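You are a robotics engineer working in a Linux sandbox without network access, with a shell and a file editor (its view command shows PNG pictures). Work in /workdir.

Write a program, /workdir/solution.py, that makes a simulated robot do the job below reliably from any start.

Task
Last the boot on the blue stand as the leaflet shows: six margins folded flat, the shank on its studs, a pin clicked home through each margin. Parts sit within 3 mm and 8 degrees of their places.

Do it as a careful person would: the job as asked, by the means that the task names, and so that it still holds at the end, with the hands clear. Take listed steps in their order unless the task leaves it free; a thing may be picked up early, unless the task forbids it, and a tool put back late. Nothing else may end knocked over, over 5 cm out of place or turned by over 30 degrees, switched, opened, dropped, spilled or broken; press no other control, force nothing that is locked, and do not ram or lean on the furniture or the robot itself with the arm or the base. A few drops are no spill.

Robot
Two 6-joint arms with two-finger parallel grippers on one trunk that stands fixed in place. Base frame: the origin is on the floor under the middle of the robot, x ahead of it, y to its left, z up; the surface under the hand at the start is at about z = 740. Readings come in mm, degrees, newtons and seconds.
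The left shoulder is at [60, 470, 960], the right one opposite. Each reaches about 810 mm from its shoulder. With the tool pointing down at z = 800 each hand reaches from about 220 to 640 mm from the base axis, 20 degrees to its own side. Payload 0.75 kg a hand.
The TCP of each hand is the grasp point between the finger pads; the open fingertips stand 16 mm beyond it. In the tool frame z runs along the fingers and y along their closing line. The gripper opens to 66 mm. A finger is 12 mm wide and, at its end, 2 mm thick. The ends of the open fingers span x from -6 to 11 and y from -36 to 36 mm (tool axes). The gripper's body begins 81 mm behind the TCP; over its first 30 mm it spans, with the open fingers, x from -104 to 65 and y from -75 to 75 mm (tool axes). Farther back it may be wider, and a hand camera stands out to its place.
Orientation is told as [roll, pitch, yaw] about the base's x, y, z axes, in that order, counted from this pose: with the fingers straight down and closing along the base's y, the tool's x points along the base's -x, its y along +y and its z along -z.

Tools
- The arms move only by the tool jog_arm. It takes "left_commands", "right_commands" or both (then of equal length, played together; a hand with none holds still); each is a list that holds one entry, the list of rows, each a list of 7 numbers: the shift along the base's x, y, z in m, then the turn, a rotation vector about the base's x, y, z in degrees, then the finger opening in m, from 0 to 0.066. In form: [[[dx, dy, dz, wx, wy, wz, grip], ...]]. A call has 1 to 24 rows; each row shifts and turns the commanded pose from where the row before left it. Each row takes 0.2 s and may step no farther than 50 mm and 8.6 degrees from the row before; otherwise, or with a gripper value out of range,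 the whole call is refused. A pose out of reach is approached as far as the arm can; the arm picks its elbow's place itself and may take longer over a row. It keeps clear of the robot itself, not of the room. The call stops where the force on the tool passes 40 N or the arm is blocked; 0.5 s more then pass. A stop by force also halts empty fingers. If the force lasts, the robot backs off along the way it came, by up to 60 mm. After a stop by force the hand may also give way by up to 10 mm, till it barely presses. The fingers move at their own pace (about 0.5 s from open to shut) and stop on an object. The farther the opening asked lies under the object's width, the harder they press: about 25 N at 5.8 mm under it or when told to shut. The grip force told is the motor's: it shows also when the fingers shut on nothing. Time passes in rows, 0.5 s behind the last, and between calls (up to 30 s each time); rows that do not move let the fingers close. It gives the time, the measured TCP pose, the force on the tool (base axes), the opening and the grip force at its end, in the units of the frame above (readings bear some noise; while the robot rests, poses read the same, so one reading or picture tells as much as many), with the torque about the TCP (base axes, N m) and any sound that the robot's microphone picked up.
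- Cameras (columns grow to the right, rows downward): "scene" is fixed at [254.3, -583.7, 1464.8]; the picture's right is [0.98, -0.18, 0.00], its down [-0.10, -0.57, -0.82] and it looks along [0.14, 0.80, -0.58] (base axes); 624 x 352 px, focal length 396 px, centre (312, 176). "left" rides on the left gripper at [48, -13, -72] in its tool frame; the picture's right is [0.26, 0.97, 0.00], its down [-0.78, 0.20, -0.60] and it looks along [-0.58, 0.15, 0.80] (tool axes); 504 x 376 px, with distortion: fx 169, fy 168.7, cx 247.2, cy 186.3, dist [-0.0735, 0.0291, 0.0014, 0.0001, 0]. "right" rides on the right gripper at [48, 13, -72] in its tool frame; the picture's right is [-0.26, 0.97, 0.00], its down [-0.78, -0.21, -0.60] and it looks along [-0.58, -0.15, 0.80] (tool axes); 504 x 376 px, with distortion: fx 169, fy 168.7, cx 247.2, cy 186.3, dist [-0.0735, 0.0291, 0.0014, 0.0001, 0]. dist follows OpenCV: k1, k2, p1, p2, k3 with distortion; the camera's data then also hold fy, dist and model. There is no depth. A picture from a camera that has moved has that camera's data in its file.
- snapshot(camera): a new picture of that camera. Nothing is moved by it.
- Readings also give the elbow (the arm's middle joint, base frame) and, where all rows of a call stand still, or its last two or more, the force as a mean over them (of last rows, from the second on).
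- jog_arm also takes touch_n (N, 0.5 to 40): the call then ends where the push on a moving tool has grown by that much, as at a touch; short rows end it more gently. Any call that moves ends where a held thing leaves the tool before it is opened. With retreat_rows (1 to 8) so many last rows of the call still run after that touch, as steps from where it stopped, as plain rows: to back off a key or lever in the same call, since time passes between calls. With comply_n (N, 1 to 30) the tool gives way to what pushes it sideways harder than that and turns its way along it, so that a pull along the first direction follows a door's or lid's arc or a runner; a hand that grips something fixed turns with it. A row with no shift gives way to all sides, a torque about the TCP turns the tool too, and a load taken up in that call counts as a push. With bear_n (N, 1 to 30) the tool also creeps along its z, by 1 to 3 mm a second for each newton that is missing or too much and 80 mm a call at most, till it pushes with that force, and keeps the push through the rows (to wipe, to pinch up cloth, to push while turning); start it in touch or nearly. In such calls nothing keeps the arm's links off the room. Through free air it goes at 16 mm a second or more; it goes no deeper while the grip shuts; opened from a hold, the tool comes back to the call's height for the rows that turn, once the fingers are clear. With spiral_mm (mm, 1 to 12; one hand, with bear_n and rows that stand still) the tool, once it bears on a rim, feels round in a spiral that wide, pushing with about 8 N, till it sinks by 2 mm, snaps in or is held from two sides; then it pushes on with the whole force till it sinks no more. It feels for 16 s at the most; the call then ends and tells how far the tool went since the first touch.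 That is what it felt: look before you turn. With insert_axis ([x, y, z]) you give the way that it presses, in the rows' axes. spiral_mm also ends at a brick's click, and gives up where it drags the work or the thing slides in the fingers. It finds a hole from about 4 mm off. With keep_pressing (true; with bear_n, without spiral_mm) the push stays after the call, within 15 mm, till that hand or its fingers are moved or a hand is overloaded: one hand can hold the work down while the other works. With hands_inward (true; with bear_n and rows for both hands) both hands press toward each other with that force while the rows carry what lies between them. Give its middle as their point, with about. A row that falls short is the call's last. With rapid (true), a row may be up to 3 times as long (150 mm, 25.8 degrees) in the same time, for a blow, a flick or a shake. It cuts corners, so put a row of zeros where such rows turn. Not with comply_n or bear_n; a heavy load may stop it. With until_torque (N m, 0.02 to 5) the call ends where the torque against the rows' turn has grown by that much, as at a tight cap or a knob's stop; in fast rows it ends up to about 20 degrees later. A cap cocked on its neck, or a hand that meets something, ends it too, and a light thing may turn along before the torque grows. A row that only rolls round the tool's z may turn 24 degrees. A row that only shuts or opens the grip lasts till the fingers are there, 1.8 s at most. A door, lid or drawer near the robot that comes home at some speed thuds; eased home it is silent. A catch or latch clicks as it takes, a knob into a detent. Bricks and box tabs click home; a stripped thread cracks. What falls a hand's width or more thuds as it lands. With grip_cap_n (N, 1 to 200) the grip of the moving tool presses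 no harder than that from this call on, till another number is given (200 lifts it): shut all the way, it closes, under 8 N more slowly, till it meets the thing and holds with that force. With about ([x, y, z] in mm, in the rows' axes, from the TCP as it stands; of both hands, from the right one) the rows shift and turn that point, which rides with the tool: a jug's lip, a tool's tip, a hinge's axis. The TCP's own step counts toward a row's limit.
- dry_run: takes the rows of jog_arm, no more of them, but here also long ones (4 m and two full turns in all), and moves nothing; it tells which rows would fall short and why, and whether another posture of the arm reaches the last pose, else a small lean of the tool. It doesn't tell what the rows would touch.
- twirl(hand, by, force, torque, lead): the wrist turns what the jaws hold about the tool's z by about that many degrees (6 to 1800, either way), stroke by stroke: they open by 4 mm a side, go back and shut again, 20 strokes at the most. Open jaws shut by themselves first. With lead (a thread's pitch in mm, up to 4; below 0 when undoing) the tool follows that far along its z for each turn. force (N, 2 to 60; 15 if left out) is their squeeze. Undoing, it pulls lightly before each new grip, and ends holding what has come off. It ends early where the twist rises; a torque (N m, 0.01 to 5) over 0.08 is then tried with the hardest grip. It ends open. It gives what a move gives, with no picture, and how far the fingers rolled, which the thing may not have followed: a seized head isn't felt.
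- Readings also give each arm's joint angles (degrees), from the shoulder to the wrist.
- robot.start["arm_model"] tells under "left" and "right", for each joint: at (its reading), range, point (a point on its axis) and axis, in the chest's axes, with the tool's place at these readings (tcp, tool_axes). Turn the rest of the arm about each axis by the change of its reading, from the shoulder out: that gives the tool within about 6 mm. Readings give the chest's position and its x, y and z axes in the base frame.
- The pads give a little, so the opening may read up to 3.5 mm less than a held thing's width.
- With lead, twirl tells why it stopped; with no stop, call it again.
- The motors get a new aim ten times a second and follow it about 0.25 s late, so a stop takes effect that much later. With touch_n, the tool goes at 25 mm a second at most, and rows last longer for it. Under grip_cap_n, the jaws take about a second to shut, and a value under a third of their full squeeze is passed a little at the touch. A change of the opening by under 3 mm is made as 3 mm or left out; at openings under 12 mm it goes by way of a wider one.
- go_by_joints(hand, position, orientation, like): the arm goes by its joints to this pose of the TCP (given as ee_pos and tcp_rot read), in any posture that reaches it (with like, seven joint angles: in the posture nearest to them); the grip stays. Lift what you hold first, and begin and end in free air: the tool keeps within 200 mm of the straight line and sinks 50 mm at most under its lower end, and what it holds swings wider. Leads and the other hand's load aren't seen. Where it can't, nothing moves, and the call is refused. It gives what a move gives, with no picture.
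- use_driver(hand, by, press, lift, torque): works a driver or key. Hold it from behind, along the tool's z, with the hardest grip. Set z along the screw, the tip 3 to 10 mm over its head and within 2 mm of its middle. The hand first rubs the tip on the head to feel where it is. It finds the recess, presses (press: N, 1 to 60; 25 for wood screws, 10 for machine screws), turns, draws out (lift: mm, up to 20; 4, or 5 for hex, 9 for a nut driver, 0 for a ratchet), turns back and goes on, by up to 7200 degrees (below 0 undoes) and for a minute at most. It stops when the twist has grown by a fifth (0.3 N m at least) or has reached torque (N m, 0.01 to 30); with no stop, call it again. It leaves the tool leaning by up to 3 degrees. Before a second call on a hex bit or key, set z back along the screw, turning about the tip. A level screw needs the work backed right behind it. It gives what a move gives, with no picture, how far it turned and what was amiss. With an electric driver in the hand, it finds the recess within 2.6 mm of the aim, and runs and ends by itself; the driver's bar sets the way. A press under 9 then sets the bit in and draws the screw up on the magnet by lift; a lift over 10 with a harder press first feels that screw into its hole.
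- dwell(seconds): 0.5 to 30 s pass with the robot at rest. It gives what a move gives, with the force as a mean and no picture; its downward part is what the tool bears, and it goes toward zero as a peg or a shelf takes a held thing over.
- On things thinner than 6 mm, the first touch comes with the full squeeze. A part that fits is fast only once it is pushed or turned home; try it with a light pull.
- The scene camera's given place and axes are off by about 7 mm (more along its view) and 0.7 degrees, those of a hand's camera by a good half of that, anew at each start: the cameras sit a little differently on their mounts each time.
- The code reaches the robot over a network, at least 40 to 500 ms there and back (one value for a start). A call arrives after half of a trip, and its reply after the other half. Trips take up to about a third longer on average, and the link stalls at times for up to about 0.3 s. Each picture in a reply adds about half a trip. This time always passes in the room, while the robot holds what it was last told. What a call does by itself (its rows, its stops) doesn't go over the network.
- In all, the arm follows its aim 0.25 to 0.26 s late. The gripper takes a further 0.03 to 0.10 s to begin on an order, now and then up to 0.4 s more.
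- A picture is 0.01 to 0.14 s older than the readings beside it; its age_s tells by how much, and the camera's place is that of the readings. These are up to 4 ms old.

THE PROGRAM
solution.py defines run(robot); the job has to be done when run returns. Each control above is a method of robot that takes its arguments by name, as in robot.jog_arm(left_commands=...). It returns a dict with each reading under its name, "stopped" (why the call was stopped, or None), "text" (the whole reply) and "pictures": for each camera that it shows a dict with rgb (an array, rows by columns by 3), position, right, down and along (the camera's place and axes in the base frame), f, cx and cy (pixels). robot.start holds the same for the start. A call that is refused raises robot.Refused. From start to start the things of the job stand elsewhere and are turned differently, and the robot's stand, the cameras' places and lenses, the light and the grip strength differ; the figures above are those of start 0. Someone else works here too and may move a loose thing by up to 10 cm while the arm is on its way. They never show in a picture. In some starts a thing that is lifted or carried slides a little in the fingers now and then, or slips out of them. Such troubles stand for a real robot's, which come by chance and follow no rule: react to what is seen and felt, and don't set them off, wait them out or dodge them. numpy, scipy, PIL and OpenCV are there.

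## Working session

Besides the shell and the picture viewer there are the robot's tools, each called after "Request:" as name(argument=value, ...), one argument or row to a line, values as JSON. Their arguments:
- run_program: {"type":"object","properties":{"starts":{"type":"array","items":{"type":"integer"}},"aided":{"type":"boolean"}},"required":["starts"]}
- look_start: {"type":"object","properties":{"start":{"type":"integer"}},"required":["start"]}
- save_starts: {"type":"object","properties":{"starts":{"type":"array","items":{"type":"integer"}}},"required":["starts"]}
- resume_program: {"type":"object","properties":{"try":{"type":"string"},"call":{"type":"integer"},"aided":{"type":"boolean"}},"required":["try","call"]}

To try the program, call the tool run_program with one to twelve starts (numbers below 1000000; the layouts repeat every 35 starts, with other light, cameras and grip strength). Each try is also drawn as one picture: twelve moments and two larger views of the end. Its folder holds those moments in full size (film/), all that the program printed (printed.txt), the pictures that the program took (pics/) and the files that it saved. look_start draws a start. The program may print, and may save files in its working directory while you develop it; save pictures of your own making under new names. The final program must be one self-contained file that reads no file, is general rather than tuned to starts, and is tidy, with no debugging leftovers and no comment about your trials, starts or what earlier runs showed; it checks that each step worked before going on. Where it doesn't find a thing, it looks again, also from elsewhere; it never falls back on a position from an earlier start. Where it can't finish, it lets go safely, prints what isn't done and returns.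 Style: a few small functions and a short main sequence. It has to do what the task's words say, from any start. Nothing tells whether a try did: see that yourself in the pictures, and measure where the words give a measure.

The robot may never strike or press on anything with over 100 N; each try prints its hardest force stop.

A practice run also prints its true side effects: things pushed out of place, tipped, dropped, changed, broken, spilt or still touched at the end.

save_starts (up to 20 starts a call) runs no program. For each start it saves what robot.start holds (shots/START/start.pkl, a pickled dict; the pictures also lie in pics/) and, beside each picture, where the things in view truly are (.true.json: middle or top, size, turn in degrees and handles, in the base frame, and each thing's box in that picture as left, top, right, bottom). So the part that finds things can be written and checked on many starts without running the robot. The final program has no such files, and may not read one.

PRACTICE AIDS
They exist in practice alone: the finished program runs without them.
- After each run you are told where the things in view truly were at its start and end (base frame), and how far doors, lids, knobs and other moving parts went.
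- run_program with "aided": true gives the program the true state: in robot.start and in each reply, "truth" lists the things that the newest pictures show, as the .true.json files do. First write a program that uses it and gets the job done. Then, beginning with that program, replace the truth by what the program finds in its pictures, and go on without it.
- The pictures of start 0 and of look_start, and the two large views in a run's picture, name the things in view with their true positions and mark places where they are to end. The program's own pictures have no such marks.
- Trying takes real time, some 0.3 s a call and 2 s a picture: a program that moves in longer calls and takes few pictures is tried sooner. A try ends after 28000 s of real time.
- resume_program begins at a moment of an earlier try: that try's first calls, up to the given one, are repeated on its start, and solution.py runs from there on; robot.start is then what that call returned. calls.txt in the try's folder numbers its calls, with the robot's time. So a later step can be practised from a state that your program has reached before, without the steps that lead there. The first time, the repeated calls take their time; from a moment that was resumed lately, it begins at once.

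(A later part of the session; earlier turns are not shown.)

```bash
cd /workdir && cat src/p5_find.py
```

```text
# ---------------------------------------------------------------- finding the parts

# Places on the table, told from the boot, with the hand's heading and tilt for a wide look at them.
OVERVIEWS = {'left': [(100, -90, -80, 20), (-120, 80, -40, 0), (-120, -60, -10, 0), (-130, -200, -70, 0), (20, -300, -40, 20),
                      (-60, -370, -10, 20)],
             'right': [(-110, -380, 10, 0), (40, -340, 40, 15), (-100, -220, 70, 10), (90, -200, 70, 30)]}
RIMS = np.array([[x, 5.7 * np.cos(a * RAD), 5.7 * np.sin(a * RAD)] for x in (-9.6, 9.6) for a in range(0, 360, 15)])
SPOKES = np.array([rz(a)[:2, 0] for a in range(0, 360, 20)]).T
SQUARE = np.array([rz(a)[:2, 0] / np.abs(rz(a)[:2, 0]).max() for a in range(0, 360, 6)])


def overviews(arm, room):
    swing = np.sin(np.array([1.3, 2.2, 4.1]) * room.rounds)
    for x, y, heading, tilt in OVERVIEWS[arm.side]:
        target = room.boot([x + 30 * swing[0], y + 50 * swing[1], TABLE - SOLE])
        yield look(arm, room, target, 290, held_like(heading + 25 * swing[2], tilt), 35)


def loose_pins(room, views):
    """The places of the pins that are in no hole of the boot, the surest first."""
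    def loose(at):
        x, y, _ = room.boot.inverse()(at)
        return -240 < x < 240 and -560 < y < 260 and all(norm(at - room.boot(DOTS[k] + 13 * UP)) > 10 for k in room.pinned)
    return [at for at in triangulate(views) if loose(at)][:6 - len(room.pinned)]


def blob_at(view, point, within):
    """The red patch nearest to the line of sight to a pin, in a list of one or none."""
    camera = view.camera()

    def miss(blob):
        return norm(np.cross(point - camera.at, unit(camera.axes @ blob.ray)))
    return sorted((blob for blob in red_blobs(view) if miss(blob) < within and pin_sized(blob, point)), key=miss)[:1]


def outline_miss(blob, pin):
    """How a patch differs from the outline of this pin's head: by a shift at a depth of 1, and in shape, in pixels."""
    miss = (blob.outline @ SPOKES).max(0) - (blob.view.flat(pin(RIMS)) @ SPOKES).max(0)
    shift = SPOKES @ miss * 2 / len(miss)
    return shift, (miss - shift @ SPOKES - 0.9 * miss.mean()) * blob.view.lens[0, 0]


def in_tray(pin):
    """Whether a pin lies in the block's tray, whose wall hides its lower side and leaves the fingers little room."""
    return -1 < pin.at[2] - TRAY < 6 and abs(pin.axes[2, 0]) < 0.3


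def fit_pin(blobs, at):
    """The pose of the pin's head that fits these patches best, and how many pixels it misses their shape by."""
    def pose(x):
        return Pose(x[:3], rz(x[3]) @ ry(x[4]))

    def misses(x):
        shifts, shapes = zip(*(outline_miss(blob, pose(x)) for blob in blobs))
        return np.r_[np.ravel(shapes), np.ravel(shifts) * 250, (x[:3] - at) / 20, np.sin(2 * x[4] * RAD) * 2]
    fits = [optimize.least_squares(misses, np.r_[at, start], loss='soft_l1', f_scale=0.5, x_scale=[1, 1, 1, 5, 5], ftol=1e-4,
                                   max_nfev=30) for start in ((0, 0), (45, 0), (90, 0), (135, 0), (0, 85))]
    fit = min(fits, key=lambda fit: fit.cost)
    pin = pose(fit.x)
    if in_tray(pin):
        pin = pose(np.r_[fit.x[:2], TRAY, fit.x[3], 0])
    elif abs(pin.axes[2, 0]) < 0.15:
        pin = pose(np.r_[fit.x[:4], 0])
    return pin, np.abs(fit.fun[:len(blobs) * SPOKES.shape[1]]).mean()


def shaft(view, pin):
    """How plainly a thin bright or dark line stands out from the head along its first axis."""
    sight = unit(pin.at - view.camera().at)
    away = pin.axes[:, 0] @ sight
    hidden = 11.5 + 6 * max(away, 0) / np.sqrt(1.001 - away ** 2)
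    if hidden > 17 or away < -0.75:
        return 0.
    line = pin(np.outer(np.linspace(hidden, 19, 8), [1, 0, 0]))
    strip = view.colours(line + np.arange(-4, 4.1, 0.5)[:, None, None] * unit(np.cross(pin.axes[:, 0], sight)))
    shade = np.log(strip.mean((1, 2)) + 20)
    steps_up = np.array([shade[5:-5] - shade[:-10], shade[5:-5] - shade[10:]])
    return max(0., steps_up.min(0).max(), (-steps_up).min(0).max())


def spot_pin(view, pin, axes):
    """The pin's pose as this one picture corrects it, along the first two of these axes."""
    plane = Pose(pin.at, axes)
    eye, rims = plane.inverse()(view.camera().at), (plane.inverse() * pin)(RIMS)
    shadow = (rims + (rims - eye) * rims[:, 2:] / (eye[2] - rims[:, 2:]))[:, 1::-1]
    pattern = cv2.fillConvexPoly(np.zeros((241, 241), np.float32), cv2.convexHull(np.int32(4 * shadow + 120.5)), 1)
    pattern -= cv2.blur(pattern, (21, 21))
    colours = view.colours(plane(level_grid(ORIGIN, (38, 38), 0.25)))
    red = (redness(colours) / (colours[..., 0] + 20)).clip(0, 0.6)
    _, score, _, (column, row) = cv2.minMaxLoc(cv2.matchTemplate(red, pattern, cv2.TM_CCORR))
    if score < 0.03 * np.abs(pattern).sum() or min(row, column, 64 - row, 64 - column) < 2:
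        raise Trouble('the pin is not where it was')
    return Pose(plane([row / 4 - 8, column / 4 - 8, 0]), pin.axes)


def block_outline(grow):
    """Points round the block's foot and round its top."""
    x, y = (SQUARE * [52 + grow, 75 + grow] + [0, -45]).T
    return np.vstack([np.c_[x, y, np.full(len(x), -22)], np.c_[x, y, np.where(y < -48, -2, -16)]])


def woodiness(colours):
    return (-np.diff(colours).max(-1) / (colours[..., 0] + 20) / 0.15).clip(0, 1)


def spot_block(room, views, guess):
    """Note the block's pose as these pictures correct a guess, if they show enough of its outline."""
    seen = guess
    for step in (6, 2, 0.7):
        poses = [seen * Pose(step * np.array([x, y, 0]), rz(0.6 * step * spin))
                 for x, y, spin in product(range(-4, 5), repeat=3)]
        inner, outer = (np.array([pose(outline) for pose in poses]) for outline in map(block_outline, (-step - 1, step + 1)))
        scores = np.mean([woodiness(view.colours(inner)) - woodiness(view.colours(outer)) for view in views], (0, 2))
        seen = poses[scores.argmax()]
    room.block = seen if scores.max() > 0.18 else room.block or guess


def nearer_arm(room, at):
    """The arm that gets the easier close look at a place; the left one if there is little in it."""
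    return min(room.arms, key=lambda arm: viewpoint(arm, room, at, 115, from_above(at, []), 15)[0] + 2 * (arm is room.right))


def locate_pin(room, at):
    """Look at a pin from near till its pose is plain, and which end is its point."""
    arm, views, blobs = nearer_arm(room, at), [], []
    for _ in range(5):
        views.append(look(arm, room, at, 115, from_above(at, views), 15))
        blobs += blob_at(views[-1], at, 12)
        if len(views) - len(blobs) > 1:
            break
        if len(blobs) > 1:
            pin, miss = fit_pin(blobs, at)
            ways = [pin, pin * Pose(ORIGIN, rz(180))]
            ahead, behind = (sum(shaft(blob.view, way) for blob in blobs) + 0.2 * (way.axes[2, 0] < -0.8) for way in ways)
            if miss < 1 and abs(ahead - behind) > 0.12 / (len(blobs) - 1) + 0.3 * min(ahead, behind):
                if room.block:
                    spot_block(room, views, room.block)
                return ways[int(behind > ahead)]
    raise Trouble('a pin is not plain to see')


def edge_field(views, plane, half, cell):
    """The edges that these pictures show on a plane (strength by cos and sin of twice their angle), and the tint."""
    grid, total, weights = plane(level_grid(ORIGIN, half, cell)), 0, 1e-12
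    for view in views:
        image = np.sqrt(view.colours(grid))
        slope = ((cv2.Sobel(image, -1, 0, 1) + 1j * cv2.Sobel(image, -1, 1, 0)) ** 2).sum(2) / (8 * cell) ** 2
        edge = slope / (np.abs(slope) + 0.25 * np.sqrt(np.abs(slope)) + 1e-9)
        lit = cv2.blur(image.max(2), (int(20 / cell) | 1,) * 2).clip(0, 10)
        weight = (lit ** 6 / norm(grid - view.camera().at) ** 3)[..., None]
        total = total + weight * np.dstack([edge.real, edge.imag, np.ptp(image, axis=2) / (image.max(2) + 1)])
        weights = weights + weight
    return np.float32(total / (weights + 0.002))


def shank_score(field, cell):
    """How plainly a shank shows at each cell of an edge field, lying along its rows' direction."""
    def mean(layer, x, y, length, width):
        blurred = cv2.blur(layer, (int(width / cell) | 1, int(length / cell) | 1))
        return cv2.warpAffine(blurred, np.float32([[1, 0, -y / cell], [0, 1, -x / cell]]), blurred.shape[::-1])
    crosswise, tint = field
    sides = [-mean(crosswise, x, y, 40, 0) for x in (-22, 22) for y in (-6.5, 6.5)]
    caps = [mean(crosswise, x, 0, 0, 7) for x in (-47.6, 47.6)]
    holes = [mean(crosswise, x, 0, 0, 2) for x in (-35.6, -31.4, 31.4, 35.6)]
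    beyond = [-mean(crosswise, x, y, 8, 0) for x in (-55, 55) for y in (-6.5, 6.5)]
    score = np.mean(sides, 0) + np.min(sides, 0) + np.mean(caps, 0) + np.mean(holes, 0) - np.mean(beyond, 0).clip(0)
    return score * (1 - 3 * mean(tint, 0, 0, 84, 8)).clip(0)


def best_shank(views, plane, reach, cell, rises=(0,), spins=(0,)):
    """The score and the pose of the likeliest shank within reach of a plane's middle, at these heights and turns."""
    half, options = cell * np.ceil((norm(np.array(reach)) + 64) / cell), []
    places = level_grid(ORIGIN, (half, half), cell)
    for rise in rises:
        field = edge_field(views, plane.moved(rise * UP), (half, half), cell)
        for spin in spins:
            spun = places @ rz(spin).T
            turned = cv2.remap(field, *np.float32((spun[..., 1::-1] + half) / cell).transpose(2, 0, 1), cv2.INTER_LINEAR)
            score = shank_score((turned[..., :2] @ np.float32(rz(2 * spin)[:2, 0]), turned[..., 2]), cell)
            score *= (np.abs(spun[..., :2]) <= reach).all(2)
            options.append((score.max(), plane.moved(rise * UP) * Pose(spun.reshape(-1, 3)[score.argmax()], rz(spin))))
    return max(options, key=lambda option: option[0])


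def spot_shank(view, shank, axes):
    """The shank's pose as this one picture corrects it. In the fingers it may show too faintly for that."""
    score, seen = best_shank([view], Pose(shank.at, axes), (9, 4), 0.5)
    if score < 0.6 and not view.arm.held:
        raise Trouble('the shank is not where it was')
    return seen if score > 1.2 else shank


def locate_shank(room, shank):
    """Look at the shank from near, for its exact pose."""
    arm, views = nearer_arm(room, shank.at), []
    for _ in range(2):
        views.append(look(arm, room, shank.at, 125, from_above(shank.at, views), 15))
    _, shank = best_shank(views, shank, (15, 15), 1., range(-4, 5, 2), range(-12, 13, 2))
    score, shank = best_shank(views, shank, (3, 3), 0.5, range(-2, 3), np.arange(-2, 2.1, 0.5))
    if score < 1.1:
        raise Trouble('the shank is not plain to see')
    return shank


def boot_views(room):
    for heading, tilt in ((-80, 5), (-10, 10), (-45, 35)):
        yield look(room.left, room, room.boot([0, 5, 0]), 140, held_like(heading, tilt), 15)


def survey(room, views):
    """Note where the loose pins lie, and the shank unless it is seated: on its rails, the table or the sole.
    On the sole it has to show more plainly, since the margins' edges look like it."""
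    room.pins = loose_pins(room, views)
    if not room.seated:
        places = [([0, -130, RAILS - SOLE], (200, 330)), ([0, -130, TABLE + 2 - SOLE], (200, 360)), ([0, 0, 5], (30, 70))]
        found = [best_shank(views, Pose(room.boot(at), np.eye(3)), reach, 2., spins=range(-177, 0, 6)) for at, reach in places]
        score, room.shank = max(found, key=lambda option: option[0] - 0.15 * (option[1].at[2] > SOLE))
        if score > 0.65 and abs(room.shank.at[2] - RAILS) < 1:
            spot_block(room, views, room.shank)
    if room.block:
        spot_block(room, views, room.block)


def look_round(room):
    """Survey the table anew, from other places than the last time."""
    survey(room, [*boot_views(room), *overviews(room.left, room), *overviews(room.right, room)])
```

```bash
cd /workdir && cat src/p6_handle.py
```

```text
# ---------------------------------------------------------------- handling the parts

# rest: how high its middle lies over what bears it; bite: how far the fingertips reach below that; width: the least
# opening of a sound grip; ends: its outermost points; grips: the hand's headings against it and its tilts; ready: the
# grips to set it with.
Kind = namedtuple('Kind', 'name rest bite width ends grips ready grip_cost locate spot berths')
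SEAT = np.array([0.35, 19.1, 2.])        # the shank's middle on its studs, told like the boot's boxes
HOVER = 30 * UP                          # where the hand pauses over a grip
HOME = 13.                               # the height of a pin head's middle over the insole once it has clicked


def lean(held):
    """The angle from the tool's x to a held part's axis, towards the tool's z."""
    return bearing(held.axes[::2, 0])


def level_tilt(held):
    """The hand's tilt at which a held part is level."""
    return (80 - lean(held)) % 180 - 80


def pin_berths(room, held):
    """The tool poses that have the held pin home in the next hole."""
    home = room.boot(DOTS[next_hole(room)] + HOME * UP)
    if not 28 < lean(held) < 66:
        return []
    return [placed(held.at, home, attitude(heading, 90 - lean(held))) for heading in range(-90, 91, 15)]


def shank_berths(room, held):
    """The tool poses that have the held shank on its studs; none if the fingertips would meet the insole first."""
    yaw = bearing(room.boot.axes @ (DOTS[8] - DOTS[7]))
    tools = [placed(held.at, room.boot(SEAT), attitude(yaw + half, level_tilt(held))) for half in (0, 180)]
    return [tool for tool in tools if tool(corner(tool))[2] > SOLE - 2.5]


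def next_hole(room):
    return next(k for k in (3, 4, 5, 0, 1, 2) if k not in room.pinned)


def pin_grip_cost(pin, slant, tilt):
    return (((tilt - 12) / 45) ** 2 + min(12 * slant ** 2, 4) + 6 * (slant > 0.5) + 5 * (0.8 < slant < 0.95)
            + in_tray(pin) * (12 * (slant < 0.8) + (max(0, abs(tilt) - 25) / 3) ** 2))


def shank_grip_cost(shank, slant, tilt):
    """Off its rails, slanted fingers ride up over the shank's thin edge."""
    return ((tilt - 12) / 12) ** 2 + (25 if abs(shank.at[2] - RAILS) < 6 else 200) * slant ** 2


PIN = Kind('pin', 6., 5., 9., np.array([[-10, 0, 0], [22, 0, 0]]),
           list(product((0, 12, 25, 45, 65, 80, 100, 115, 135, 155, 168), (0, 180), range(-35, 56, 10))), [(180, -35)],
           pin_grip_cost, lambda room, pin: locate_pin(room, pin.at), spot_pin, pin_berths)
SHANK = Kind('shank', 2., 3.5, 9.5, np.array([[-48, 0, 0], [48, 0, 0]]),
             list(product((0, 15, 30, 150, 165), (0, 180), range(-10, 41, 5))), [(0, 15), (180, 15)],
             shank_grip_cost, locate_shank, spot_shank, shank_berths)


def upright(part):
    return abs(part.axes[2, 0]) > 0.8


def grip_pose(kind, part, skew, tilt):
    """The tool pose for a grip at this angle to a part: by its sides or, at about a right angle, by its ends.
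    The fingertips reach well past a pin that stands."""
    depth = (kind.bite + 2 * upright(part) - TIP_EDGE[0] * abs(np.sin(tilt * RAD))) / np.cos(tilt * RAD)
    endwise = abs(np.sin(skew * RAD) * part.axes[:2, 0] @ part.axes[:2, 0]) > 0.8
    axes = attitude(bearing(part.axes[:, 0]) + skew, tilt)
    return placed(TIP - depth * UP, part(kind.ends.mean(0) * endwise) + 4 * upright(part) * axes[:, 2] * [1, 1, 0], axes)


def gape(tool, part):
    """How far the fingers open for a grip."""
    return np.clip(10 + 38 * abs(part.axes[:, 0] @ tool.axes[:, 1]), 26, 44)


def in_hand(tool, part):
    """A part's pose in the tool frame once the pads have centred and squared it, unless they hold it by its ends."""
    local = tool.inverse() * part
    return local if abs(local.axes[1, 0]) > 0.9 else Pose(local.at * [1, 0, 1], ry(-bearing(local.axes[::2, 0])))


def easiest_berth(room, kind, held):
    distance = room.obstacles()
    return min(((strain(room.left, tool.moved(7 * UP), distance, 20), tool) for tool in kind.berths(room, held)),
               key=lambda option: option[0], default=(np.inf, None))


def grip_options(room, kind, part):
    """Cost, arm, tool pose, and whether the part can be set from that grip without being laid down again."""
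    distance, clear = room.obstacles(but=part.at), (1 + max(0, TABLE + kind.rest - part.at[2])) * UP
    grips = product(range(0, 180, 15), (0, 180), (-35, 35, 45, 55)) if upright(part) else kind.grips
    for (skew, half, tilt), arm in product(grips, room.arms):
        tool = grip_pose(kind, part, skew + half, tilt)
        opening = gape(tool, part)
        cost = strain(arm, tool.moved(clear), distance, opening) / 2
        if cost < np.inf:
            closing = np.linspace(opening, 20 if opening > 40 else 12, 4)[1:]
            cost += max(strain(arm, tool.moved(clear), distance, width) for width in closing) / 2
            cost += strain(arm, tool.moved(HOVER), distance, opening) / 2
            cost += kind.grip_cost(part, abs(part.axes[:, 0] @ tool.axes[:, 1]), tilt)
            cost += sum(6 for bad in room.mishaps if norm(bad.at - tool.at) < 20 and norm(rotvec(bad.axes @ tool.axes.T)) < 18)
            cost += 2 - 2 * unit(tool.axes[:2, 2]) @ unit((part.at - arm.shoulder)[:2]) if upright(part) else 0
            held = in_hand(tool, part)
            yield cost + 8 + (max(0, -35 - level_tilt(held), level_tilt(held) - 55) / 4) ** 2, arm, tool, False
            if arm is room.left and opening < 28:
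                yield cost + easiest_berth(room, kind, held)[0] / 2, arm, tool, True


def check_hold(arm):
    if arm.width < arm.kind.width:
        raise Trouble('the %s has slipped' % arm.kind.name)


def look_at_hold(arm):
    """Make sure that the part is still in the fingers, and see how far along it has slid."""
    check_hold(arm)
    part = arm.tool * arm.held
    slide = part.inverse()(arm.kind.spot(arm.snap(), part, part.axes).at)[0]
    arm.held = arm.held.moved(slide * arm.held.axes[:, 0])


def leverage(room, spot, pin):
    """The share of a push at this spot that keeps the block from tipping when the pin is pulled."""
    held, pulled = (np.r_[at[:2] + [52, 120], [52, 30] - at[:2]] for at in room.block.inverse()([spot, pin]))
    return (held / pulled.clip(1)).min()


def hold_block(arm, room, pin):
    """Press the block down with the shut fingers, near a pin and clear of the other hand."""
    distance, spots = room.obstacles(arm=room.other(arm)), room.block(level_grid(np.array([0, -86, 2]), (42, 28), 7.))
    tools = [placed(TIP, at, attitude(*hold)) for at in spots.reshape(-1, 3)
             if norm(at - pin) > 20 and leverage(room, at, pin) > 0.45
             for hold in product(range(-100, 101, 20), range(15, 66, 10))]
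    _, tool = cheapest(((strain(arm, tool, distance, 0) + strain(arm, tool.moved(HOVER), distance, 0)
                         + 6 / leverage(room, tool(TIP), pin) ** 2, tool) for tool in tools),
                       'the %s hand does not reach the block' % arm.side)
    arm.opening = 0.
    drive(arm, room, tool.moved(HOVER))
    arm.glide(tool.moved(3 * UP))
    if abs(arm.touch(corner(tool)) - RAILS) > 6:
        raise Trouble('the block is not where it was')
    arm.press(-27 * UP, corner(tool))


def pull_out(arm, room, pin):
    """Grip a pin that stands in the held-down block and pull steadily; let go if it stays or the block tips.
    Gives its new pose."""
    helper = room.other(arm)
    hold_block(helper, room, pin.at)
    arm.grip(0)
    held, level = arm.tool.inverse() * pin, helper.tool(TIP)[2]
    for force in np.linspace(10, 24, 24):
        arm.press(force * UP, held.at)
        helper.send([], hold=20)
        arm.send([], hold=1)
        tipped, risen = helper.tool(TIP)[2] > level + 4, arm.tool(held.at)[2] > pin.at[2] + 16
        if tipped or risen:
            break
    if tipped or not risen:
        arm.touch(held.at, 4.)
        let_go(arm)
    helper.rise(15)
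    return arm.tool * held


def take(arm, room, kind, part, tool):
    """Pick a part up after a last look at it; off the rails the fingertips feel for its height. False for a poor grip."""
    room.mishaps.append(tool)
    arm.opening = gape(tool, part)
    travel(arm, room, tool.moved(HOVER))
    seen = kind.spot(arm.snap(), part, tool.axes if upright(part) else rz(bearing(part.axes[:, 0])))
    tool, tip = tool.moved(seen.at - part.at), corner(tool)
    arm.glide(tool.moved(10 * UP))
    arm.settle(tool.moved(10 * UP))
    arm.glide(tool.moved(UP), step=3, touching=True)
    if abs(seen.at[2] - RAILS) > 6 and abs(seen.axes[2, 0]) < 0.1:
        seen = Pose(np.r_[seen.at[:2], arm.touch(tip) + kind.rest], seen.axes)
        arm.press(-2 * UP, tip, ahead=0.)
    else:
        arm.settle(tool, within=0.6)
    if room.block and upright(seen) and RAILS < seen.at[2] < RAILS + 30 and seen.axes[2, 0] < 0:
        seen = pull_out(arm, room, seen)
    elif arm.tool(tip)[2] < max(tool(tip)[2], TABLE) + 3.5:
        arm.grip(0)
    if arm.opening or arm.width < kind.width:
        arm.grip(gape(tool, part))
        arm.glide(arm.tool.moved(HOVER), step=8)
        return False
    arm.kind, arm.held = kind, in_hand(arm.tool, seen)
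    room.pins = [pin for pin in room.pins if norm(pin - part.at) > 14]
    arm.glide(arm.tool.moved(HOVER), step=8)
    check_hold(arm)
    room.mishaps.pop()
    return True


def let_go(arm, play=15):
    arm.relax()
    arm.grip(arm.width + play)
    arm.held = None
    arm.glide(arm.tool.moved(HOVER), step=8)


def laying_options(arm, room):
    """Cost and tool pose for laying the held part on a free spot, best a roomy one, where the left hand gets a good grip."""
    distance, kind, held = room.obstacles(), arm.kind, arm.held
    around = level_grid(kind.ends.mean(0), (kind.ends[1, 0] - kind.ends.mean(0)[0] + 26, 28), 14.).reshape(-1, 3)
    for x, y, heading, share in product(range(-150, 51, 33), range(-410, 81, 35), range(-180, 180, 20), (1, 0.75)):
        spot = room.boot([x, y, TABLE - SOLE + kind.rest])
        tool = placed(held.at, spot, attitude(heading, np.clip(level_tilt(held), -38, 58)))
        tool = tool.moved(max(0, TABLE - tool(corner(tool))[2]) * UP)
        part = Pose(spot, rz(bearing(tool.axes @ held.axes[:, 0])))
        within_reach = max(stretch(arm, tool), stretch(room.left, tool) - 130) < 590
        if within_reach and distance(part(around * share)).min() > kind.rest - 0.1:
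            onward = min(strain(room.left, grip_pose(kind, part, *grip).moved(UP), distance, 26) for grip in kind.ready)
            aside = max(room.overhang(end) for end in part(around)) / 10 + ((y + 150) / 200) ** 2 + 60 * (1 - share)
            yield min(onward, 200) + aside + strain(arm, tool.moved(2 * UP), distance, 26), tool


def lay_down(arm, room):
    """Lay the held part on the table. Gives its pose there."""
    _, tool = cheapest(laying_options(arm, room), 'there is no free spot on the table')
    travel(arm, room, tool.moved(HOVER))
    arm.glide(tool.moved(3 * UP))
    arm.touch(TIP, 4.)
    at = arm.tool * arm.held
    part = Pose(np.r_[at.at[:2], TABLE + arm.kind.rest], rz(bearing(at.axes[:, 0])))
    let_go(arm)
    if arm.kind is PIN:
        room.pins.append(part.at)
    return part


def fetch(room, kind, part):
    """Get a part into the left hand so that it can be set, by way of the table if need be."""
    for _ in range(5):
        _, arm, tool, ready = cheapest(grip_options(room, kind, part), 'no hand gets a grip on the %s' % kind.name)
        if take(arm, room, kind, part, tool):
            if ready and arm.width < 15 and easiest_berth(room, kind, arm.held)[0] < np.inf:
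                return
            part = lay_down(arm, room)
        part = kind.locate(room, part)
    raise Trouble('the left hand gets no good grip on the %s' % kind.name)


# ---------------------------------------------------------------- raking in pins that lie out of reach

REACH = 685.      # how far from its shoulder, seen from above, the right hand grips a pin with ease


def beyond_reach(room, at):
    return norm((at - room.right.shoulder)[:2]) - REACH


def far_pins(room):
    """The pins on the table behind the boot that lie at the end of the right hand's reach, or beyond it."""
    return [pin for pin in room.pins if pin[0] > room.boot.at[0] + 55 and pin[2] < TRAY and beyond_reach(room, pin) > -25]


def shift_block(room, way):
    """Push the block this far along itself: nearer by the wall of its tray, or back by its near side."""
    arm, distance, block = room.right, room.obstacles(), room.block
    options, wall = [], (-36, -8) if way < 0 else (-132, -13)
    for x, aside, tilt in product(range(-15, 16, 5), range(-60, 1, 10), range(15, 46, 5)):
        tool = placed(TIP, block([x, *wall]), attitude(bearing(-block.axes[:, 0]) + aside, tilt))
        options.append((strain(arm, tool, distance, 0) + (x / 5) ** 2 + (aside / 20) ** 2, tool))
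    _, tool = cheapest(options, 'the right hand does not reach the block')
    arm.opening = 0.
    travel(arm, room, tool.moved(HOVER))
    arm.glide(tool.moved(10 * UP))
    arm.settle(tool.moved(10 * UP))
    for gone in (0, way + 6 * np.sign(way), way - 2 * np.sign(way)):
        arm.glide(tool.moved(gone * block.axes[:, 1]), step=3, touching=True)
    room.block = block.moved(way * block.axes[:, 1])
    arm.rise()


def take_rake(room):
    """Grip the shank by one end, so aslant that it will hang from the outstretched hand. Gives the pose of that grip."""
    arm, shank, distance = room.right, locate_shank(room, room.shank), room.obstacles()
    tools = [grip_pose(SHANK, shank, half, -42).moved(39 * rz(half) @ shank.axes[:, 0] - 3 * UP) for half in (0, 180)]
    _, tool = cheapest(((strain(arm, tool.moved(6 * UP), distance, 26), tool) for tool in tools),
                       'the shank cannot serve as a rake')
    if not take(arm, room, SHANK, shank, tool):
        raise Trouble('the right hand gets no grip on the end of the shank')
    return shank * arm.held.inverse()


def stroke_options(room, pin, end):
    """Cost, the tool pose that has the rake's end on the table behind a pin, and the pull from there."""
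    arm, distance, floor = room.right, room.obstacles(but=pin), np.r_[pin[:2], TABLE + 2]

    def outcome(pull):
        track = np.linspace(floor, floor + pull, 6)[:, None] + level_grid(ORIGIN, (18, 18), 6.).reshape(-1, 3)
        crowded = np.mean(distance(track.reshape(-1, 3)).reshape(6, -1) < 1.9, 1)
        return 150 * crowded.mean() + 60 * crowded[-1] + max(0, beyond_reach(room, pin + pull)) / 4 + norm(pull) / 100
    for way in (-rz(angle)[:, 0] for angle in range(20, 111, 5)):
        pull = min((way * length for length in range(40, 111, 10)), key=outcome)
        worth = outcome(pull)
        for aside, tilt, behind in product(range(-30, 31, 10), (60, 64, 68, 72), (24, 18, 14, 11, 8)):
            tool = placed(end, floor - behind * way, attitude(bearing(-way) + aside, tilt))
            cost = strain(arm, tool, distance, 12) + strain(arm, tool.moved(pull + behind * way), distance, 12) / 2
            cost += (aside / 12) ** 2 + ((tilt - 60) / 6) ** 2 + ((24 - behind) / 4) ** 2
            yield cost + worth, tool, pull + behind * way


def rake(room, pin):
    """Draw a pin nearer with three strokes side by side, as far as there is room and the rake stays firm in the grip."""
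    arm, distance = room.right, room.obstacles(but=pin)
    end = max(arm.held(SHANK.ends), key=lambda point: point[2])
    _, tool, pull = cheapest(stroke_options(room, pin, end), 'the rake does not reach the pin')
    travel(arm, room, tool.moved(HOVER + pull / 3))
    for aside in (0, 12, -12):
        start = tool.moved(aside * np.cross(UP, unit(pull)))
        clear = distance(np.linspace(start(end), tool(end) + pull, 12)).min() > 1.9
        if aside == 0 or clear and joints_for(arm.shoulder, start) is not None:
            arm.glide(start.moved(22 * UP))
            arm.settle(start.moved(22 * UP), end, 1.)
            arm.glide(start.moved(2 * UP), step=3, touching=True)
            sunk = TABLE - arm.touch(end, 3.)
            arm.relax()
            arm.glide(tool.moved(pull - min(sunk, 6) * UP), step=3, touching=True)
            arm.rise(22)
            check_hold(arm)
            if sunk > 6:
                return


def put_back(room, grip):
    """Set the held part down where it was taken."""
    arm = room.right
    travel(arm, room, grip.moved(HOVER))
    arm.glide(grip.moved(8 * UP))
    arm.settle(grip.moved(8 * UP))
    arm.glide(grip.moved(UP), step=3, touching=True)
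    let_go(arm)


def gather(room):
    """Lay the far pins nearer, while the shank is still free to rake in those that no hand gets.
    A block that leaves no room within reach behind it is first drawn a little nearer."""
    while room.gatherings < 12 and far_pins(room):
        room.gatherings += 1
        pin = locate_pin(room, far_pins(room)[0])
        cost, arm, tool, _ = min(grip_options(room, PIN, pin), key=lambda option: option[0], default=[np.inf] * 4)
        if cost < 30:
            if take(arm, room, PIN, pin, tool):
                lay_down(arm, room)
            continue
        if room.block and not room.block_home and beyond_reach(room, room.block([0, 30, 0])) > -35:
            room.block_home = room.block
            shift_block(room, -30)
        else:
            grip = take_rake(room)
            rake(room, pin.at)
            put_back(room, grip)
        look_round(room)


def return_block(room):
    """Push the block back to the place that it was drawn from."""
    for _ in range(3):
        look_round(room)
        way = room.block.inverse()(room.block_home.at)[1]
        if way < 12:
            return
        shift_block(room, way)
    raise Trouble('the block is not back in its place')
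```

```bash
cd /workdir && cat src/p4_cal.py src/dbg.py src/t2.py; cat dev/ed.py dev/sum.sh
```

```text
# ---------------------------------------------------------------- calibration

def pair_up(seen, mean, cov):
    """The likeliest pairs of seen and expected points, whose errors hang together by `cov`, and their log odds."""
    marks = np.arange(len(mean))

    def odds(mean, cov):
        own = cov.reshape(len(mean), 2, -1, 2)[marks, :, marks]
        miss = seen[:, None] - mean
        return -np.einsum('smi,mij,smj->sm', miss, np.linalg.inv(own), miss) / 2 - np.log(150 * np.sqrt(np.linalg.det(own)))

    def grown(i, j, mean, cov):
        total, pairs, gains = 0, [], odds(mean, cov)
        while not pairs or gains[i, j] > -2:
            total, pairs, own = total + gains[i, j], pairs + [(i, j)], slice(2 * j, 2 * j + 2)
            pull = cov[:, own] @ np.linalg.inv(cov[own, own])
            mean, cov = mean + (pull @ (seen[i] - mean[j])).reshape(-1, 2), cov - 0.9999 * pull @ cov[own]
            gains = odds(mean, cov)
            gains[[i for i, _ in pairs]] = gains[:, [j for _, j in pairs]] = -np.inf
            i, j = np.unravel_index(gains.argmax(), gains.shape)
        return total, pairs
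    return max((grown(i, j, mean, cov) for i, j in np.argwhere(odds(mean, cov) > -8)), default=(0, []))


class Calibration:
    """Fits the arms' errors, the boot's pose and the pins' places to all that the cameras saw of them."""
    SPREAD = [2.5, 1.5, 1.5, 2.5, 2.5, 2.5, 5, 5, 6, 0.5, 0.5, 0.5, 4, 4, 3]

    def __init__(self, room):
        self.room, self.sightings = room, []
        self.guess = self.x = np.r_[np.zeros(30), room.boot.at[:2], bearing(room.boot.axes[:, 0])]
        self.spread = np.r_[self.SPREAD, self.SPREAD, 20, 20, 5]
        self.cov = np.diag(self.spread ** 2)

    def add_pins(self, pins):
        for x, y, _ in pins:
            self.guess, self.x = np.r_[self.guess, x, y, TABLE + 6.2], np.r_[self.x, x, y, TABLE + 6.2]
            self.spread = np.r_[self.spread, 8, 8, 1]
            self.cov = linalg.block_diag(self.cov, np.diag([9, 9, 9]))

    def expected(self, x, view, ids):
        """Where marks lie from a camera, and how vague their directions are. The insole's dots count first, then the pins."""
        marks = np.vstack([Pose(np.r_[x[30:32], SOLE], rz(x[32]))(DOTS), x[33:].reshape(-1, 3)])
        local = view.camera(x[:15] if view.arm is self.room.left else x[15:30]).inverse()(marks[ids])
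        return unit(local), 0.0012 + np.where(ids < 7, 0.05, 0.3) / norm(local)

    def misses(self, x):
        out = []
        for view, rays, ids in self.sightings:
            expected, vague = self.expected(x, view, ids)
            out += list(((expected - rays) / vague[:, None]).ravel())
        return np.r_[(x - self.guess) / self.spread, out / (1 + np.square(out) / 4) ** 0.25]

    def sight(self, view, rays, ids, least):
        """Find these marks among a picture's rays and fit anew, if the log odds reach `least`. Gives how many were found."""
        expected, vague = self.expected(self.x, view, ids)
        slopes = optimize.approx_fprime(self.x, lambda x: self.expected(x, view, ids)[0][:, :2].ravel(), 1e-3)
        cov = 2 * slopes @ self.cov @ slopes.T + np.diag(np.repeat(vague + 0.003, 2) ** 2)
        odds, pairs = pair_up(unit(rays)[:, :2], expected[:, :2] + 9 * (expected[:, 2:] < 0), cov)
        if odds < least:
            return 0
        self.sightings.append((view, unit(rays)[[i for i, _ in pairs]], ids[[j for _, j in pairs]]))
        fit = optimize.least_squares(self.misses, self.x, x_scale=self.spread, max_nfev=14, ftol=1e-3)
        room, self.x, self.cov = self.room, fit.x, np.linalg.inv(fit.jac.T @ fit.jac)
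        room.left.error, room.right.error = fit.x[:30].reshape(2, 15)
        room.boot, room.pins = Pose(np.r_[fit.x[30:32], SOLE], rz(fit.x[32])), list(fit.x[33:].reshape(-1, 3))
        return len(pairs)

    def sight_dots(self, view):
        return self.sight(view, dark_dots(view), np.arange(len(DOTS)), 8)

    def sight_pins(self, view):
        rays = [blob.ray for blob in red_blobs(view) if pin_sized(blob, view.on_level(blob.ray[None], TABLE + 8)[0])]
        return self.sight(view, np.reshape(rays, (-1, 3)), len(DOTS) + np.arange(len(self.x) // 3 - 11), 2)


def find_boot(room):
    """Set the boot's rough pose from a picture of its white insole in the dark upper."""
    cells = level_grid(ORIGIN, (60, 150), 3.)
    for at, heading in (([420, 220, 1100], 0), ([400, 80, 1080], -25), ([470, 330, 1090], -10)):
        travel(room.left, room, Pose(np.array(at, float), attitude(heading, 15)))
        grid = level_grid(np.array([470, at[1] - 30, SOLE]), (190, 360), 3.)
        grey, best = room.left.snap().colours(grid).mean(2), (0,)
        for yaw in range(-24, 25, 6):
            x, y, _ = np.moveaxis(cells @ rz(yaw), 2, 0)
            oval = (np.abs(x) / (29 - 0.05 * y)) ** 3 + (np.abs(y + 8) / 107) ** 3
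            pattern = np.where(oval < 1, 1., np.where(oval < 3, -1., -0.2)).astype(np.float32)
            _, score, _, (column, row) = cv2.minMaxLoc(cv2.matchTemplate(grey, pattern, cv2.TM_CCOEFF_NORMED))
            best = max(best, (score, yaw, row, column))
        if best[0] > 0.5:
            room.boot = Pose(grid[best[2], best[3]] - cells[0, 0], rz(best[1]))
            return
    raise Trouble('the boot is not to be seen')


def calibrate_on_boot(room):
    """Find the boot and calibrate the left arm on its insole. Begins anew if the first pictures disagree."""
    holds = [(-50, 10), (0, 0), (-100, 20), (-140, -10), (-70, 40), (-20, -20), (50, -10), (40, 30), (10, 40),
             (-30, 30), (-90, 0), (20, 15), (-40, -10), (-110, 30)]
    for first in range(3):
        room.left.error, room.boot, good = np.zeros(15), None, 0
        find_boot(room)
        calibration = Calibration(room)
        for count, hold in enumerate(holds[first:] + holds[:first]):
            far, margin = (165, 35) if good < 4 else (140, 12)
            good += calibration.sight_dots(look(room.left, room, room.boot([0, -10, 0]), far, held_like(*hold), margin)) > 0
            if good == 10 or count - good > 3:
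                break
        if good > 7:
            return calibration
    raise Trouble('the holes in the insole are not to be seen')


def calibrate(room):
    """Calibrate the left arm on the boot, then both arms on the pins. Gives wide pictures of the table."""
    calibration = calibrate_on_boot(room)
    views = list(overviews(room.left, room))
    calibration.add_pins(loose_pins(room, views))
    if len(calibration.x) < 42:
        raise Trouble('too few pins are to be seen')
    for view in views:
        calibration.sight_pins(view)
    count = 0
    for view in overviews(room.right, room):
        count += calibration.sight_pins(view)
        views.append(view)
    near = sorted(room.pins, key=lambda pin: norm(pin - [330, -200, TABLE]))[:2]
    for pin, hold in zip(near * 3, ((90, 20), (130, -10), (40, 40), (20, -20), (-30, 25), (-50, -10))):
        count += calibration.sight_pins(look(room.right, room, pin, 130 if count > 8 else 200, held_like(*hold), 25))
    if count < 12:
        raise Trouble('the right camera finds too few pins to calibrate on')
    return views


# ---- development harness (not part of the final program)
import pickle, time, signal, traceback, functools
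np.set_printoptions(precision=2, suppress=True, linewidth=190)
LOG = dict(views=[], moves=[], notes=[], start=None)
STATE = dict(truth=None, clock=0., calls=0, t0=time.time(), arms={})
def note(*a): print('[%d %.0fs]' % (STATE['calls'], STATE['clock']), *a)
class Spy:
    def __init__(s, robot): s.r = robot; s.start = robot.start; s.Refused = robot.Refused
    def jog_arm(s, **kw):
        r = s.r.jog_arm(**kw); STATE['calls'] += 1; STATE['clock'] = r['clock']; side = list(kw)[0].split('_')[0]
        extra = [k for k in r['text'].split('\n') if k.split(':')[0].split('_')[0].split(' ')[0] not in ('clock', 'left', 'right', 'chest', 'stops') or 'short' in k]
        if extra: note('TEXT', str(extra)[:260])
        STATE['force'] = r[side + '_wrist_force']; STATE['reply'] = r
        return r
    def snapshot(s, camera):
        r = s.r.snapshot(camera=camera); STATE['calls'] += 1; STATE['truth'] = r.get('truth'); STATE['pic'] = r['pictures'][camera]; return r
_read, _snap, _init = Arm.read, Arm.snap, Arm.__init__
def init(s, robot, side): _init(s, robot, side); STATE['arms'][side] = s
def read(s, r):
    _read(s, r)
    if hasattr(s, 'aim'): LOG['moves'].append(dict(side=s.side, call=STATE['calls'], aim=s.aim.copy(), raw=s.raw.copy(), error=s.error.copy(), force=np.array(r[s.side + '_wrist_force']), torque=np.array(r[s.side + '_wrist_torque']), width=s.width, opening=s.opening, way=s.way.copy()))
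def snap(s):
    v = _snap(s); import sys; v.k = len(LOG['views']); f = sys._getframe(1)
    pic = dict(STATE['pic']); pic['rgb'] = cv2.imencode('.png', np.ascontiguousarray(pic['rgb']))[1]
    LOG['views'].append(dict(side=s.side, call=STATE['calls'], raw=s.raw.copy(), error=s.error.copy(), mount=tuple(s.mount), pic=pic, truth=STATE['truth'], width=s.width, by=f.f_code.co_name + '<' + f.f_back.f_code.co_name))
    return v
Arm.read, Arm.snap, Arm.__init__ = read, snap, init
def guard(main):
    def run(robot):
        def bang(*a): raise KeyboardInterrupt('watchdog')
        signal.signal(signal.SIGALRM, bang); signal.alarm(3000)
        LOG['start'] = robot.start.get('truth')
        try: main(Spy(robot))
        except BaseException: print(traceback.format_exc())
        note('END real %.0f s, cpu %.0f s, %d pictures' % (time.time() - STATE['t0'], time.process_time(), len(LOG['views'])))
        LOG['errors'] = {k: a.error for k, a in STATE['arms'].items()}
        pickle.dump(LOG, open('log.pkl', 'wb')); print(' ' * 1900)
    return run
def traced(name, show):
    f = globals()[name]
    @functools.wraps(f)
    def g(*a, **k):
        try: r = f(*a, **k)
        except Trouble as e:
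            if not hasattr(e, 'told'): note('  TROUBLE in', name, e)
            e.told = 1; raise
        t = show(r, *a, **k)
        if t is not None: note(name, t)
        return r
    globals()[name] = g; return g
def ps(p): return '%s y%.0f e%.0f' % (p.at.round(1), bearing(p.axes[:, 0]), np.arcsin(np.clip(p.axes[2, 0], -1, 1)) / RAD)
def truth(word, at):
    T = [t for t in STATE['truth'] or [] if word in t['name']]
    if not T: return ''
    t = min(T, key=lambda t: norm(t['centre'] - at)); return 'TRUE %s y%s t%s' % (t['centre'], t['yaw'], t['tilt'])
def att(t): return 'h%.0f t%.0f' % (bearing(np.cross(t.axes[:, 1], UP)), np.arcsin(np.clip(-t.axes[2, 0], -1, 1)) / RAD)
def vk(): return 'v%d' % (len(LOG['views']) - 1)
traced('calibrate', lambda r, room: '%s %s boot %s' % (room.left.error, room.right.error, ps(room.boot)))
traced('survey', lambda r, room, views: '%s shank %s block %s pins %s' % (vk(), ps(room.shank), room.block and ps(room.block), np.array(room.pins).round().tolist()))
traced('fold', lambda r, room, k: None if r else '%d NOT LOW' % k)
traced('covered', lambda r, room, v, k: None if r else '%d NOT COVERED' % k)
traced('fold_side', lambda r, room, m: '%s %s' % (vk(), [t['now'] for t in STATE['truth'] or [] if 'now' in t]))
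traced('fit_pin', lambda r, blobs, at: None if r[1] < 0.7 else 'miss %.2f %s' % (r[1], ps(r[0])))
_bs = best_shank
def best_shank(views, *a, **k):
    r = _bs(views, *a, **k); note('  best_shank', len(views), '%.2f' % r[0], ps(r[1])); return r
_sh = shaft
def shaft(v, p): r = _sh(v, p); STATE.setdefault('sh', []).append(round(float(r), 2)); return r
def pop(k): return STATE.pop(k, None)
traced('locate_pin', lambda r, room, at: '%s %s shaft %s %s' % (vk(), ps(r), pop('sh'), truth('lasting pin', r.at)))
traced('locate_shank', lambda r, room, s: '%s %s %s' % (vk(), ps(r), truth('shank', r.at)))
traced('spot_pin', lambda r, v, p, ax: '%s by %s %s' % (vk(), ((r.at - p.at) @ p.axes).round(1), '' if not v.arm.held else 'at %s %s' % (r(np.array([6., 0, 0])).round(1), truth('lasting pin', r.at))))
traced('spot_shank', lambda r, v, p, ax: '%s by %s' % (vk(), ((r.at - p.at) @ p.axes).round(1)))
PIN = PIN._replace(spot=spot_pin); SHANK = SHANK._replace(spot=spot_shank, locate=locate_shank)
traced('take', lambda r, arm, room, kind, part, tool: 'NOT HELD %s %s' % (arm.side, att(tool)) if not r else '%s %s w%.1f held %s a%.0f %s' % (arm.side, att(tool), arm.width, arm.held.at.round(1), lean(arm.held), truth(kind.name.replace('pin', 'lasting pin'), arm.tool.at)))
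traced('lay_down', lambda r, arm, room: '%s %s %s' % (arm.side, att(arm.tool), ps(r)))
traced('cheapest', lambda r, o, t: None if r[0] < 12 else 'cost %.1f (%s)' % (r[0], t))
traced('stud_shows', lambda r, v, at: 'v%d %s' % (v.k, r))
traced('shank_sinks', lambda r, arm, p, z: '%s %.1f at %s' % (r, arm.tool(p)[2] - z, (arm.tool(p) - ROOM[0].boot(SEAT))[:2].round(1)))
_press, _touch = Arm.press, Arm.touch
def press(s, force, point, ahead=0.5, aside=ORIGIN): _press(s, force, point, ahead, aside); STATE.setdefault('pr', []).append((round(float(-force[2])), s.tool(point)[2]))
def touch(s, point, force=6.):
    pop('pr'); r = _touch(s, point, force); note('  touch', s.side, [round(float(z), 1) for _, z in pop('pr')]); return r
Arm.press, Arm.touch = press, touch
_ps = pin_sinks
def pin_sinks(arm, p, z):
    pop('pr'); h = ROOM[0].boot(DOTS[next_hole(ROOM[0])]); a = arm.tool(p) - h; r = _ps(arm, p, z); note('  depth', round(float(arm.tool(arm.held(PIN.ends[1]))[2] - z), 1))
    note('pin_sinks', r, att(arm.tool), 'from', a[:2].round(1), 'to', (arm.tool(p) - h)[:2].round(1), ' '.join('%d:%.1f' % (f, y - z) for f, y in pop('pr'))); return r
traced('rake', lambda r, room, pin: str(pin.round()))
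for n in ('set_pin', 'gather', 'set_shank', 'look_round', 'free_hands'): traced(n, lambda *a, **k: None)
ROOM = []
_room = Room.__init__
def room_init(s, robot): _room(s, robot); ROOM.append(s)
Room.__init__ = room_init
_tri = triangulate
def triangulate(views):
    r = _tri(views)
    if len(ROOM[0].pinned) == 6: note('final', np.array([ROOM[0].boot.inverse()(p) for p in r if p[2] > 900]).round(1).tolist())
    return r
_run = run
def main(robot):
    _run(robot); room = ROOM[0]; LOG['boot'] = tuple(room.boot)
    note('DONE' if len(room.pinned) == 6 else 'NOT DONE')
run = guard(main)
traced('hold_block', lambda r, arm, room, pin: '%s %s lever %.2f at %s F %s' % (arm.side, att(arm.tool), leverage(room, arm.tool(TIP), pin), arm.tool(TIP).round(1), STATE['force']))
traced('pull_out', lambda r, arm, room, pin: '%s open %.0f %s' % (ps(r), arm.opening, ' '.join('%d:%.1f' % (-f, y - pin.at[2]) for f, y in pop('pr') or [])))
traced('shift_block', lambda r, room, way: '%s tip %s' % (att(room.right.tool), room.right.tool(TIP).round(1)))


_push = push_straight
def push_straight(arm, point, axis, force):
    _push(arm, point, axis, force); STATE.setdefault('pu', []).append((force, arm.tool(point), STATE['force'][2]))
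_click_in = click_in
def click_in(arm, point, axis, least, floor=-np.inf):
    pop('pu'); a = arm.tool(point) - axis; r = _click_in(arm, point, axis, least, floor); h = ROOM[0].boot(DOTS[next_hole(ROOM[0])]); t = ''
    if not arm.held or not r:
        rep = arm.robot.r.snapshot(camera='left'); T = [t for t in rep.get('truth') or [] if 'lasting pin' in t['name'] and norm(t['centre'][:2] - h[:2]) < 14]
        t = T and 'TRUE z%s t%s' % (T[0]['centre'][2], T[0]['tilt'])
    note('click_in', 'grip' if arm.held else 'tip', r, 'CLICK' if arm.clicked else 'SILENT', t, 'from', a.round(1), ' '.join('%d:%.1f,%.1f,%.1f' % (f, *(p - axis)) for f, p, _ in pop('pu')))
    return r
def sub(f,a,b):
    f='/workdir/src/'+f; s=open(f).read(); assert s.count(a)==1,(f,a,s.count(a)); open(f,'w').write(s.replace(a,b))
def func(f,name,new):
    "replace a top-level function"
    import re
    f='/workdir/src/'+f; s=open(f).read(); m=re.search(r'^def %s\(.*?(?=\n\n\n|\Z)'%name,s,re.S|re.M); assert m,name
    open(f,'w').write(s[:m.start()]+new.strip('\n')+s[m.end():]+('\n\n\n' if m.end()==len(s) else ''))
#!/bin/sh
# compact digest of tries
for r in /workdir/runs/$1*; do echo "== $r"; grep '^\[' $r/printed.txt | grep 'TROUBLE\|TEXT\|cost\|_sinks False\|shank_sinks\|DONE\|END\|NOT\|press_on\|miss' | grep -v 'heard: snap' | sed 's/ (the readings are.*//; s/, approached as far as the arm can//' | cut -c1-150; done
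```

```bash
cd /workdir && cat > dev/crop.py <<'EOF'
import sys, cv2, numpy as np
out=sys.argv[1]; ims=[]
for spec in sys.argv[2:]:
    f,x,y,h=spec.split(':'); x,y,h=int(x),int(y),int(h)
    im=cv2.imread(f); im=cv2.copyMakeBorder(im,200,200,200,200,0)[y-h+200:y+h+200,x-h+200:x+h+200]
    im=cv2.resize(im,(500,500),interpolation=cv2.INTER_CUBIC); im=(255*(im/255.)**0.7).astype(np.uint8)
    cv2.putText(im,f.split('start')[-1].replace('/pics',''),(5,20),0,0.7,(0,255,255),2); ims.append(im)
while len(ims)%3: ims.append(np.zeros_like(ims[0]))
cv2.imwrite(out,np.vstack([np.hstack(ims[i:i+3]) for i in range(0,len(ims),3)]))
EOF
P=runs/045_start1040/pics; python dev/crop.py /tmp/m2.png $P/173_left.png:270:130:90 $P/190_left.png:270:130:90 $P/228_left.png:270:80:85 $P/230_left.png:270:120:80 $P/232_left.png:280:120:80 $P/272_left.png:245:115:80 $P/276_left.png:270:120:100 $P/289_left.png:280:130:90 $P/319_left.png:240:90:85; sed -n 150,310p runs/045_start1040/calls.txt | tr '\n' ';' | sed 's/ s jog_arm//g'
```

```text
150 274.5;151 275.4;152 276.3;153 277.1;154 278.6;155 280.1;156 285.9;157 290.2;158 290.4 s snapshot;159 292.4;160 293.3;161 294.2;162 295.4;163 296.7;164 298.0;165 299.1;166 300.4;167 301.3;168 302.2;169 303.1;170 304.3;171 305.6;172 306.9;173 308.0;174 309.5;175 310.9;176 315.4;177 316.9;178 317.8;179 318.7;180 320.1;181 321.0;182 321.9;183 322.8;184 323.7;185 324.6;186 325.5;187 326.8;188 328.0;189 329.3;190 330.4;191 331.7;192 336.0;193 336.2 s snapshot;194 339.8;195 340.0 s snapshot;196 342.6;197 342.8 s snapshot;198 345.3;199 347.2;200 348.2;201 350.1;202 353.2;203 357.3;204 357.5 s snapshot;205 361.1;206 361.3 s snapshot;207 363.9;208 364.1 s snapshot;209 367.8;210 367.9 s snapshot;211 371.6;212 371.8 s snapshot;213 374.8;214 375.0 s snapshot;215 378.6;216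 378.8 s snapshot;217 382.0;218 382.2 s snapshot;219 385.2;220 385.4 s snapshot;221 390.8;222 394.9;223 395.1 s snapshot;224 398.1;225 398.3 s snapshot;226 400.9;227 401.1 s snapshot;228 403.7;229 403.9 s snapshot;230 413.6;231 419.1;232 421.6;233 421.8 s snapshot;234 424.4;235 424.5 s snapshot;236 430.1;237 430.3 s snapshot;238 432.1;239 432.9;240 433.8;241 434.7;242 436.2;243 437.4;244 438.7;245 440.2;246 441.7;247 447.4;248 451.5;249 451.7 s snapshot;250 453.5;251 454.4;252 455.3;253 456.6;254 457.9;255 459.1;256 460.2;257 461.5;258 463.0;259 467.5;260 468.9;261 469.8;262 470.7;263 472.2;264 473.1;265 473.9;266 474.8;267 475.7;268 476.6;269 477.4;270 478.8;271 480.0;272 481.3;273 482.6;274 483.7;275 484.9;276 489.3;277 489.4 s snapshot;278 493.1;279 493.2 s snapshot;280 495.9;281 496.0 s snapshot;282 503.4;283 504.9;284 505.1 s snapshot;285 510.8;286 513.7;287 513.9 s snapshot;288 520.0;289 521.7;290 527.3;291 528.1;292 528.3 s snapshot;293 529.9;294 530.8;295 531.6;296 532.5;297 533.4;298 534.4;299 535.3;300 536.6;301 537.9;302 539.1;303 540.4;304 541.9;305 543.4;306 546.7;307 548.3;308 549.6;309 550.9;310 552.0;
```

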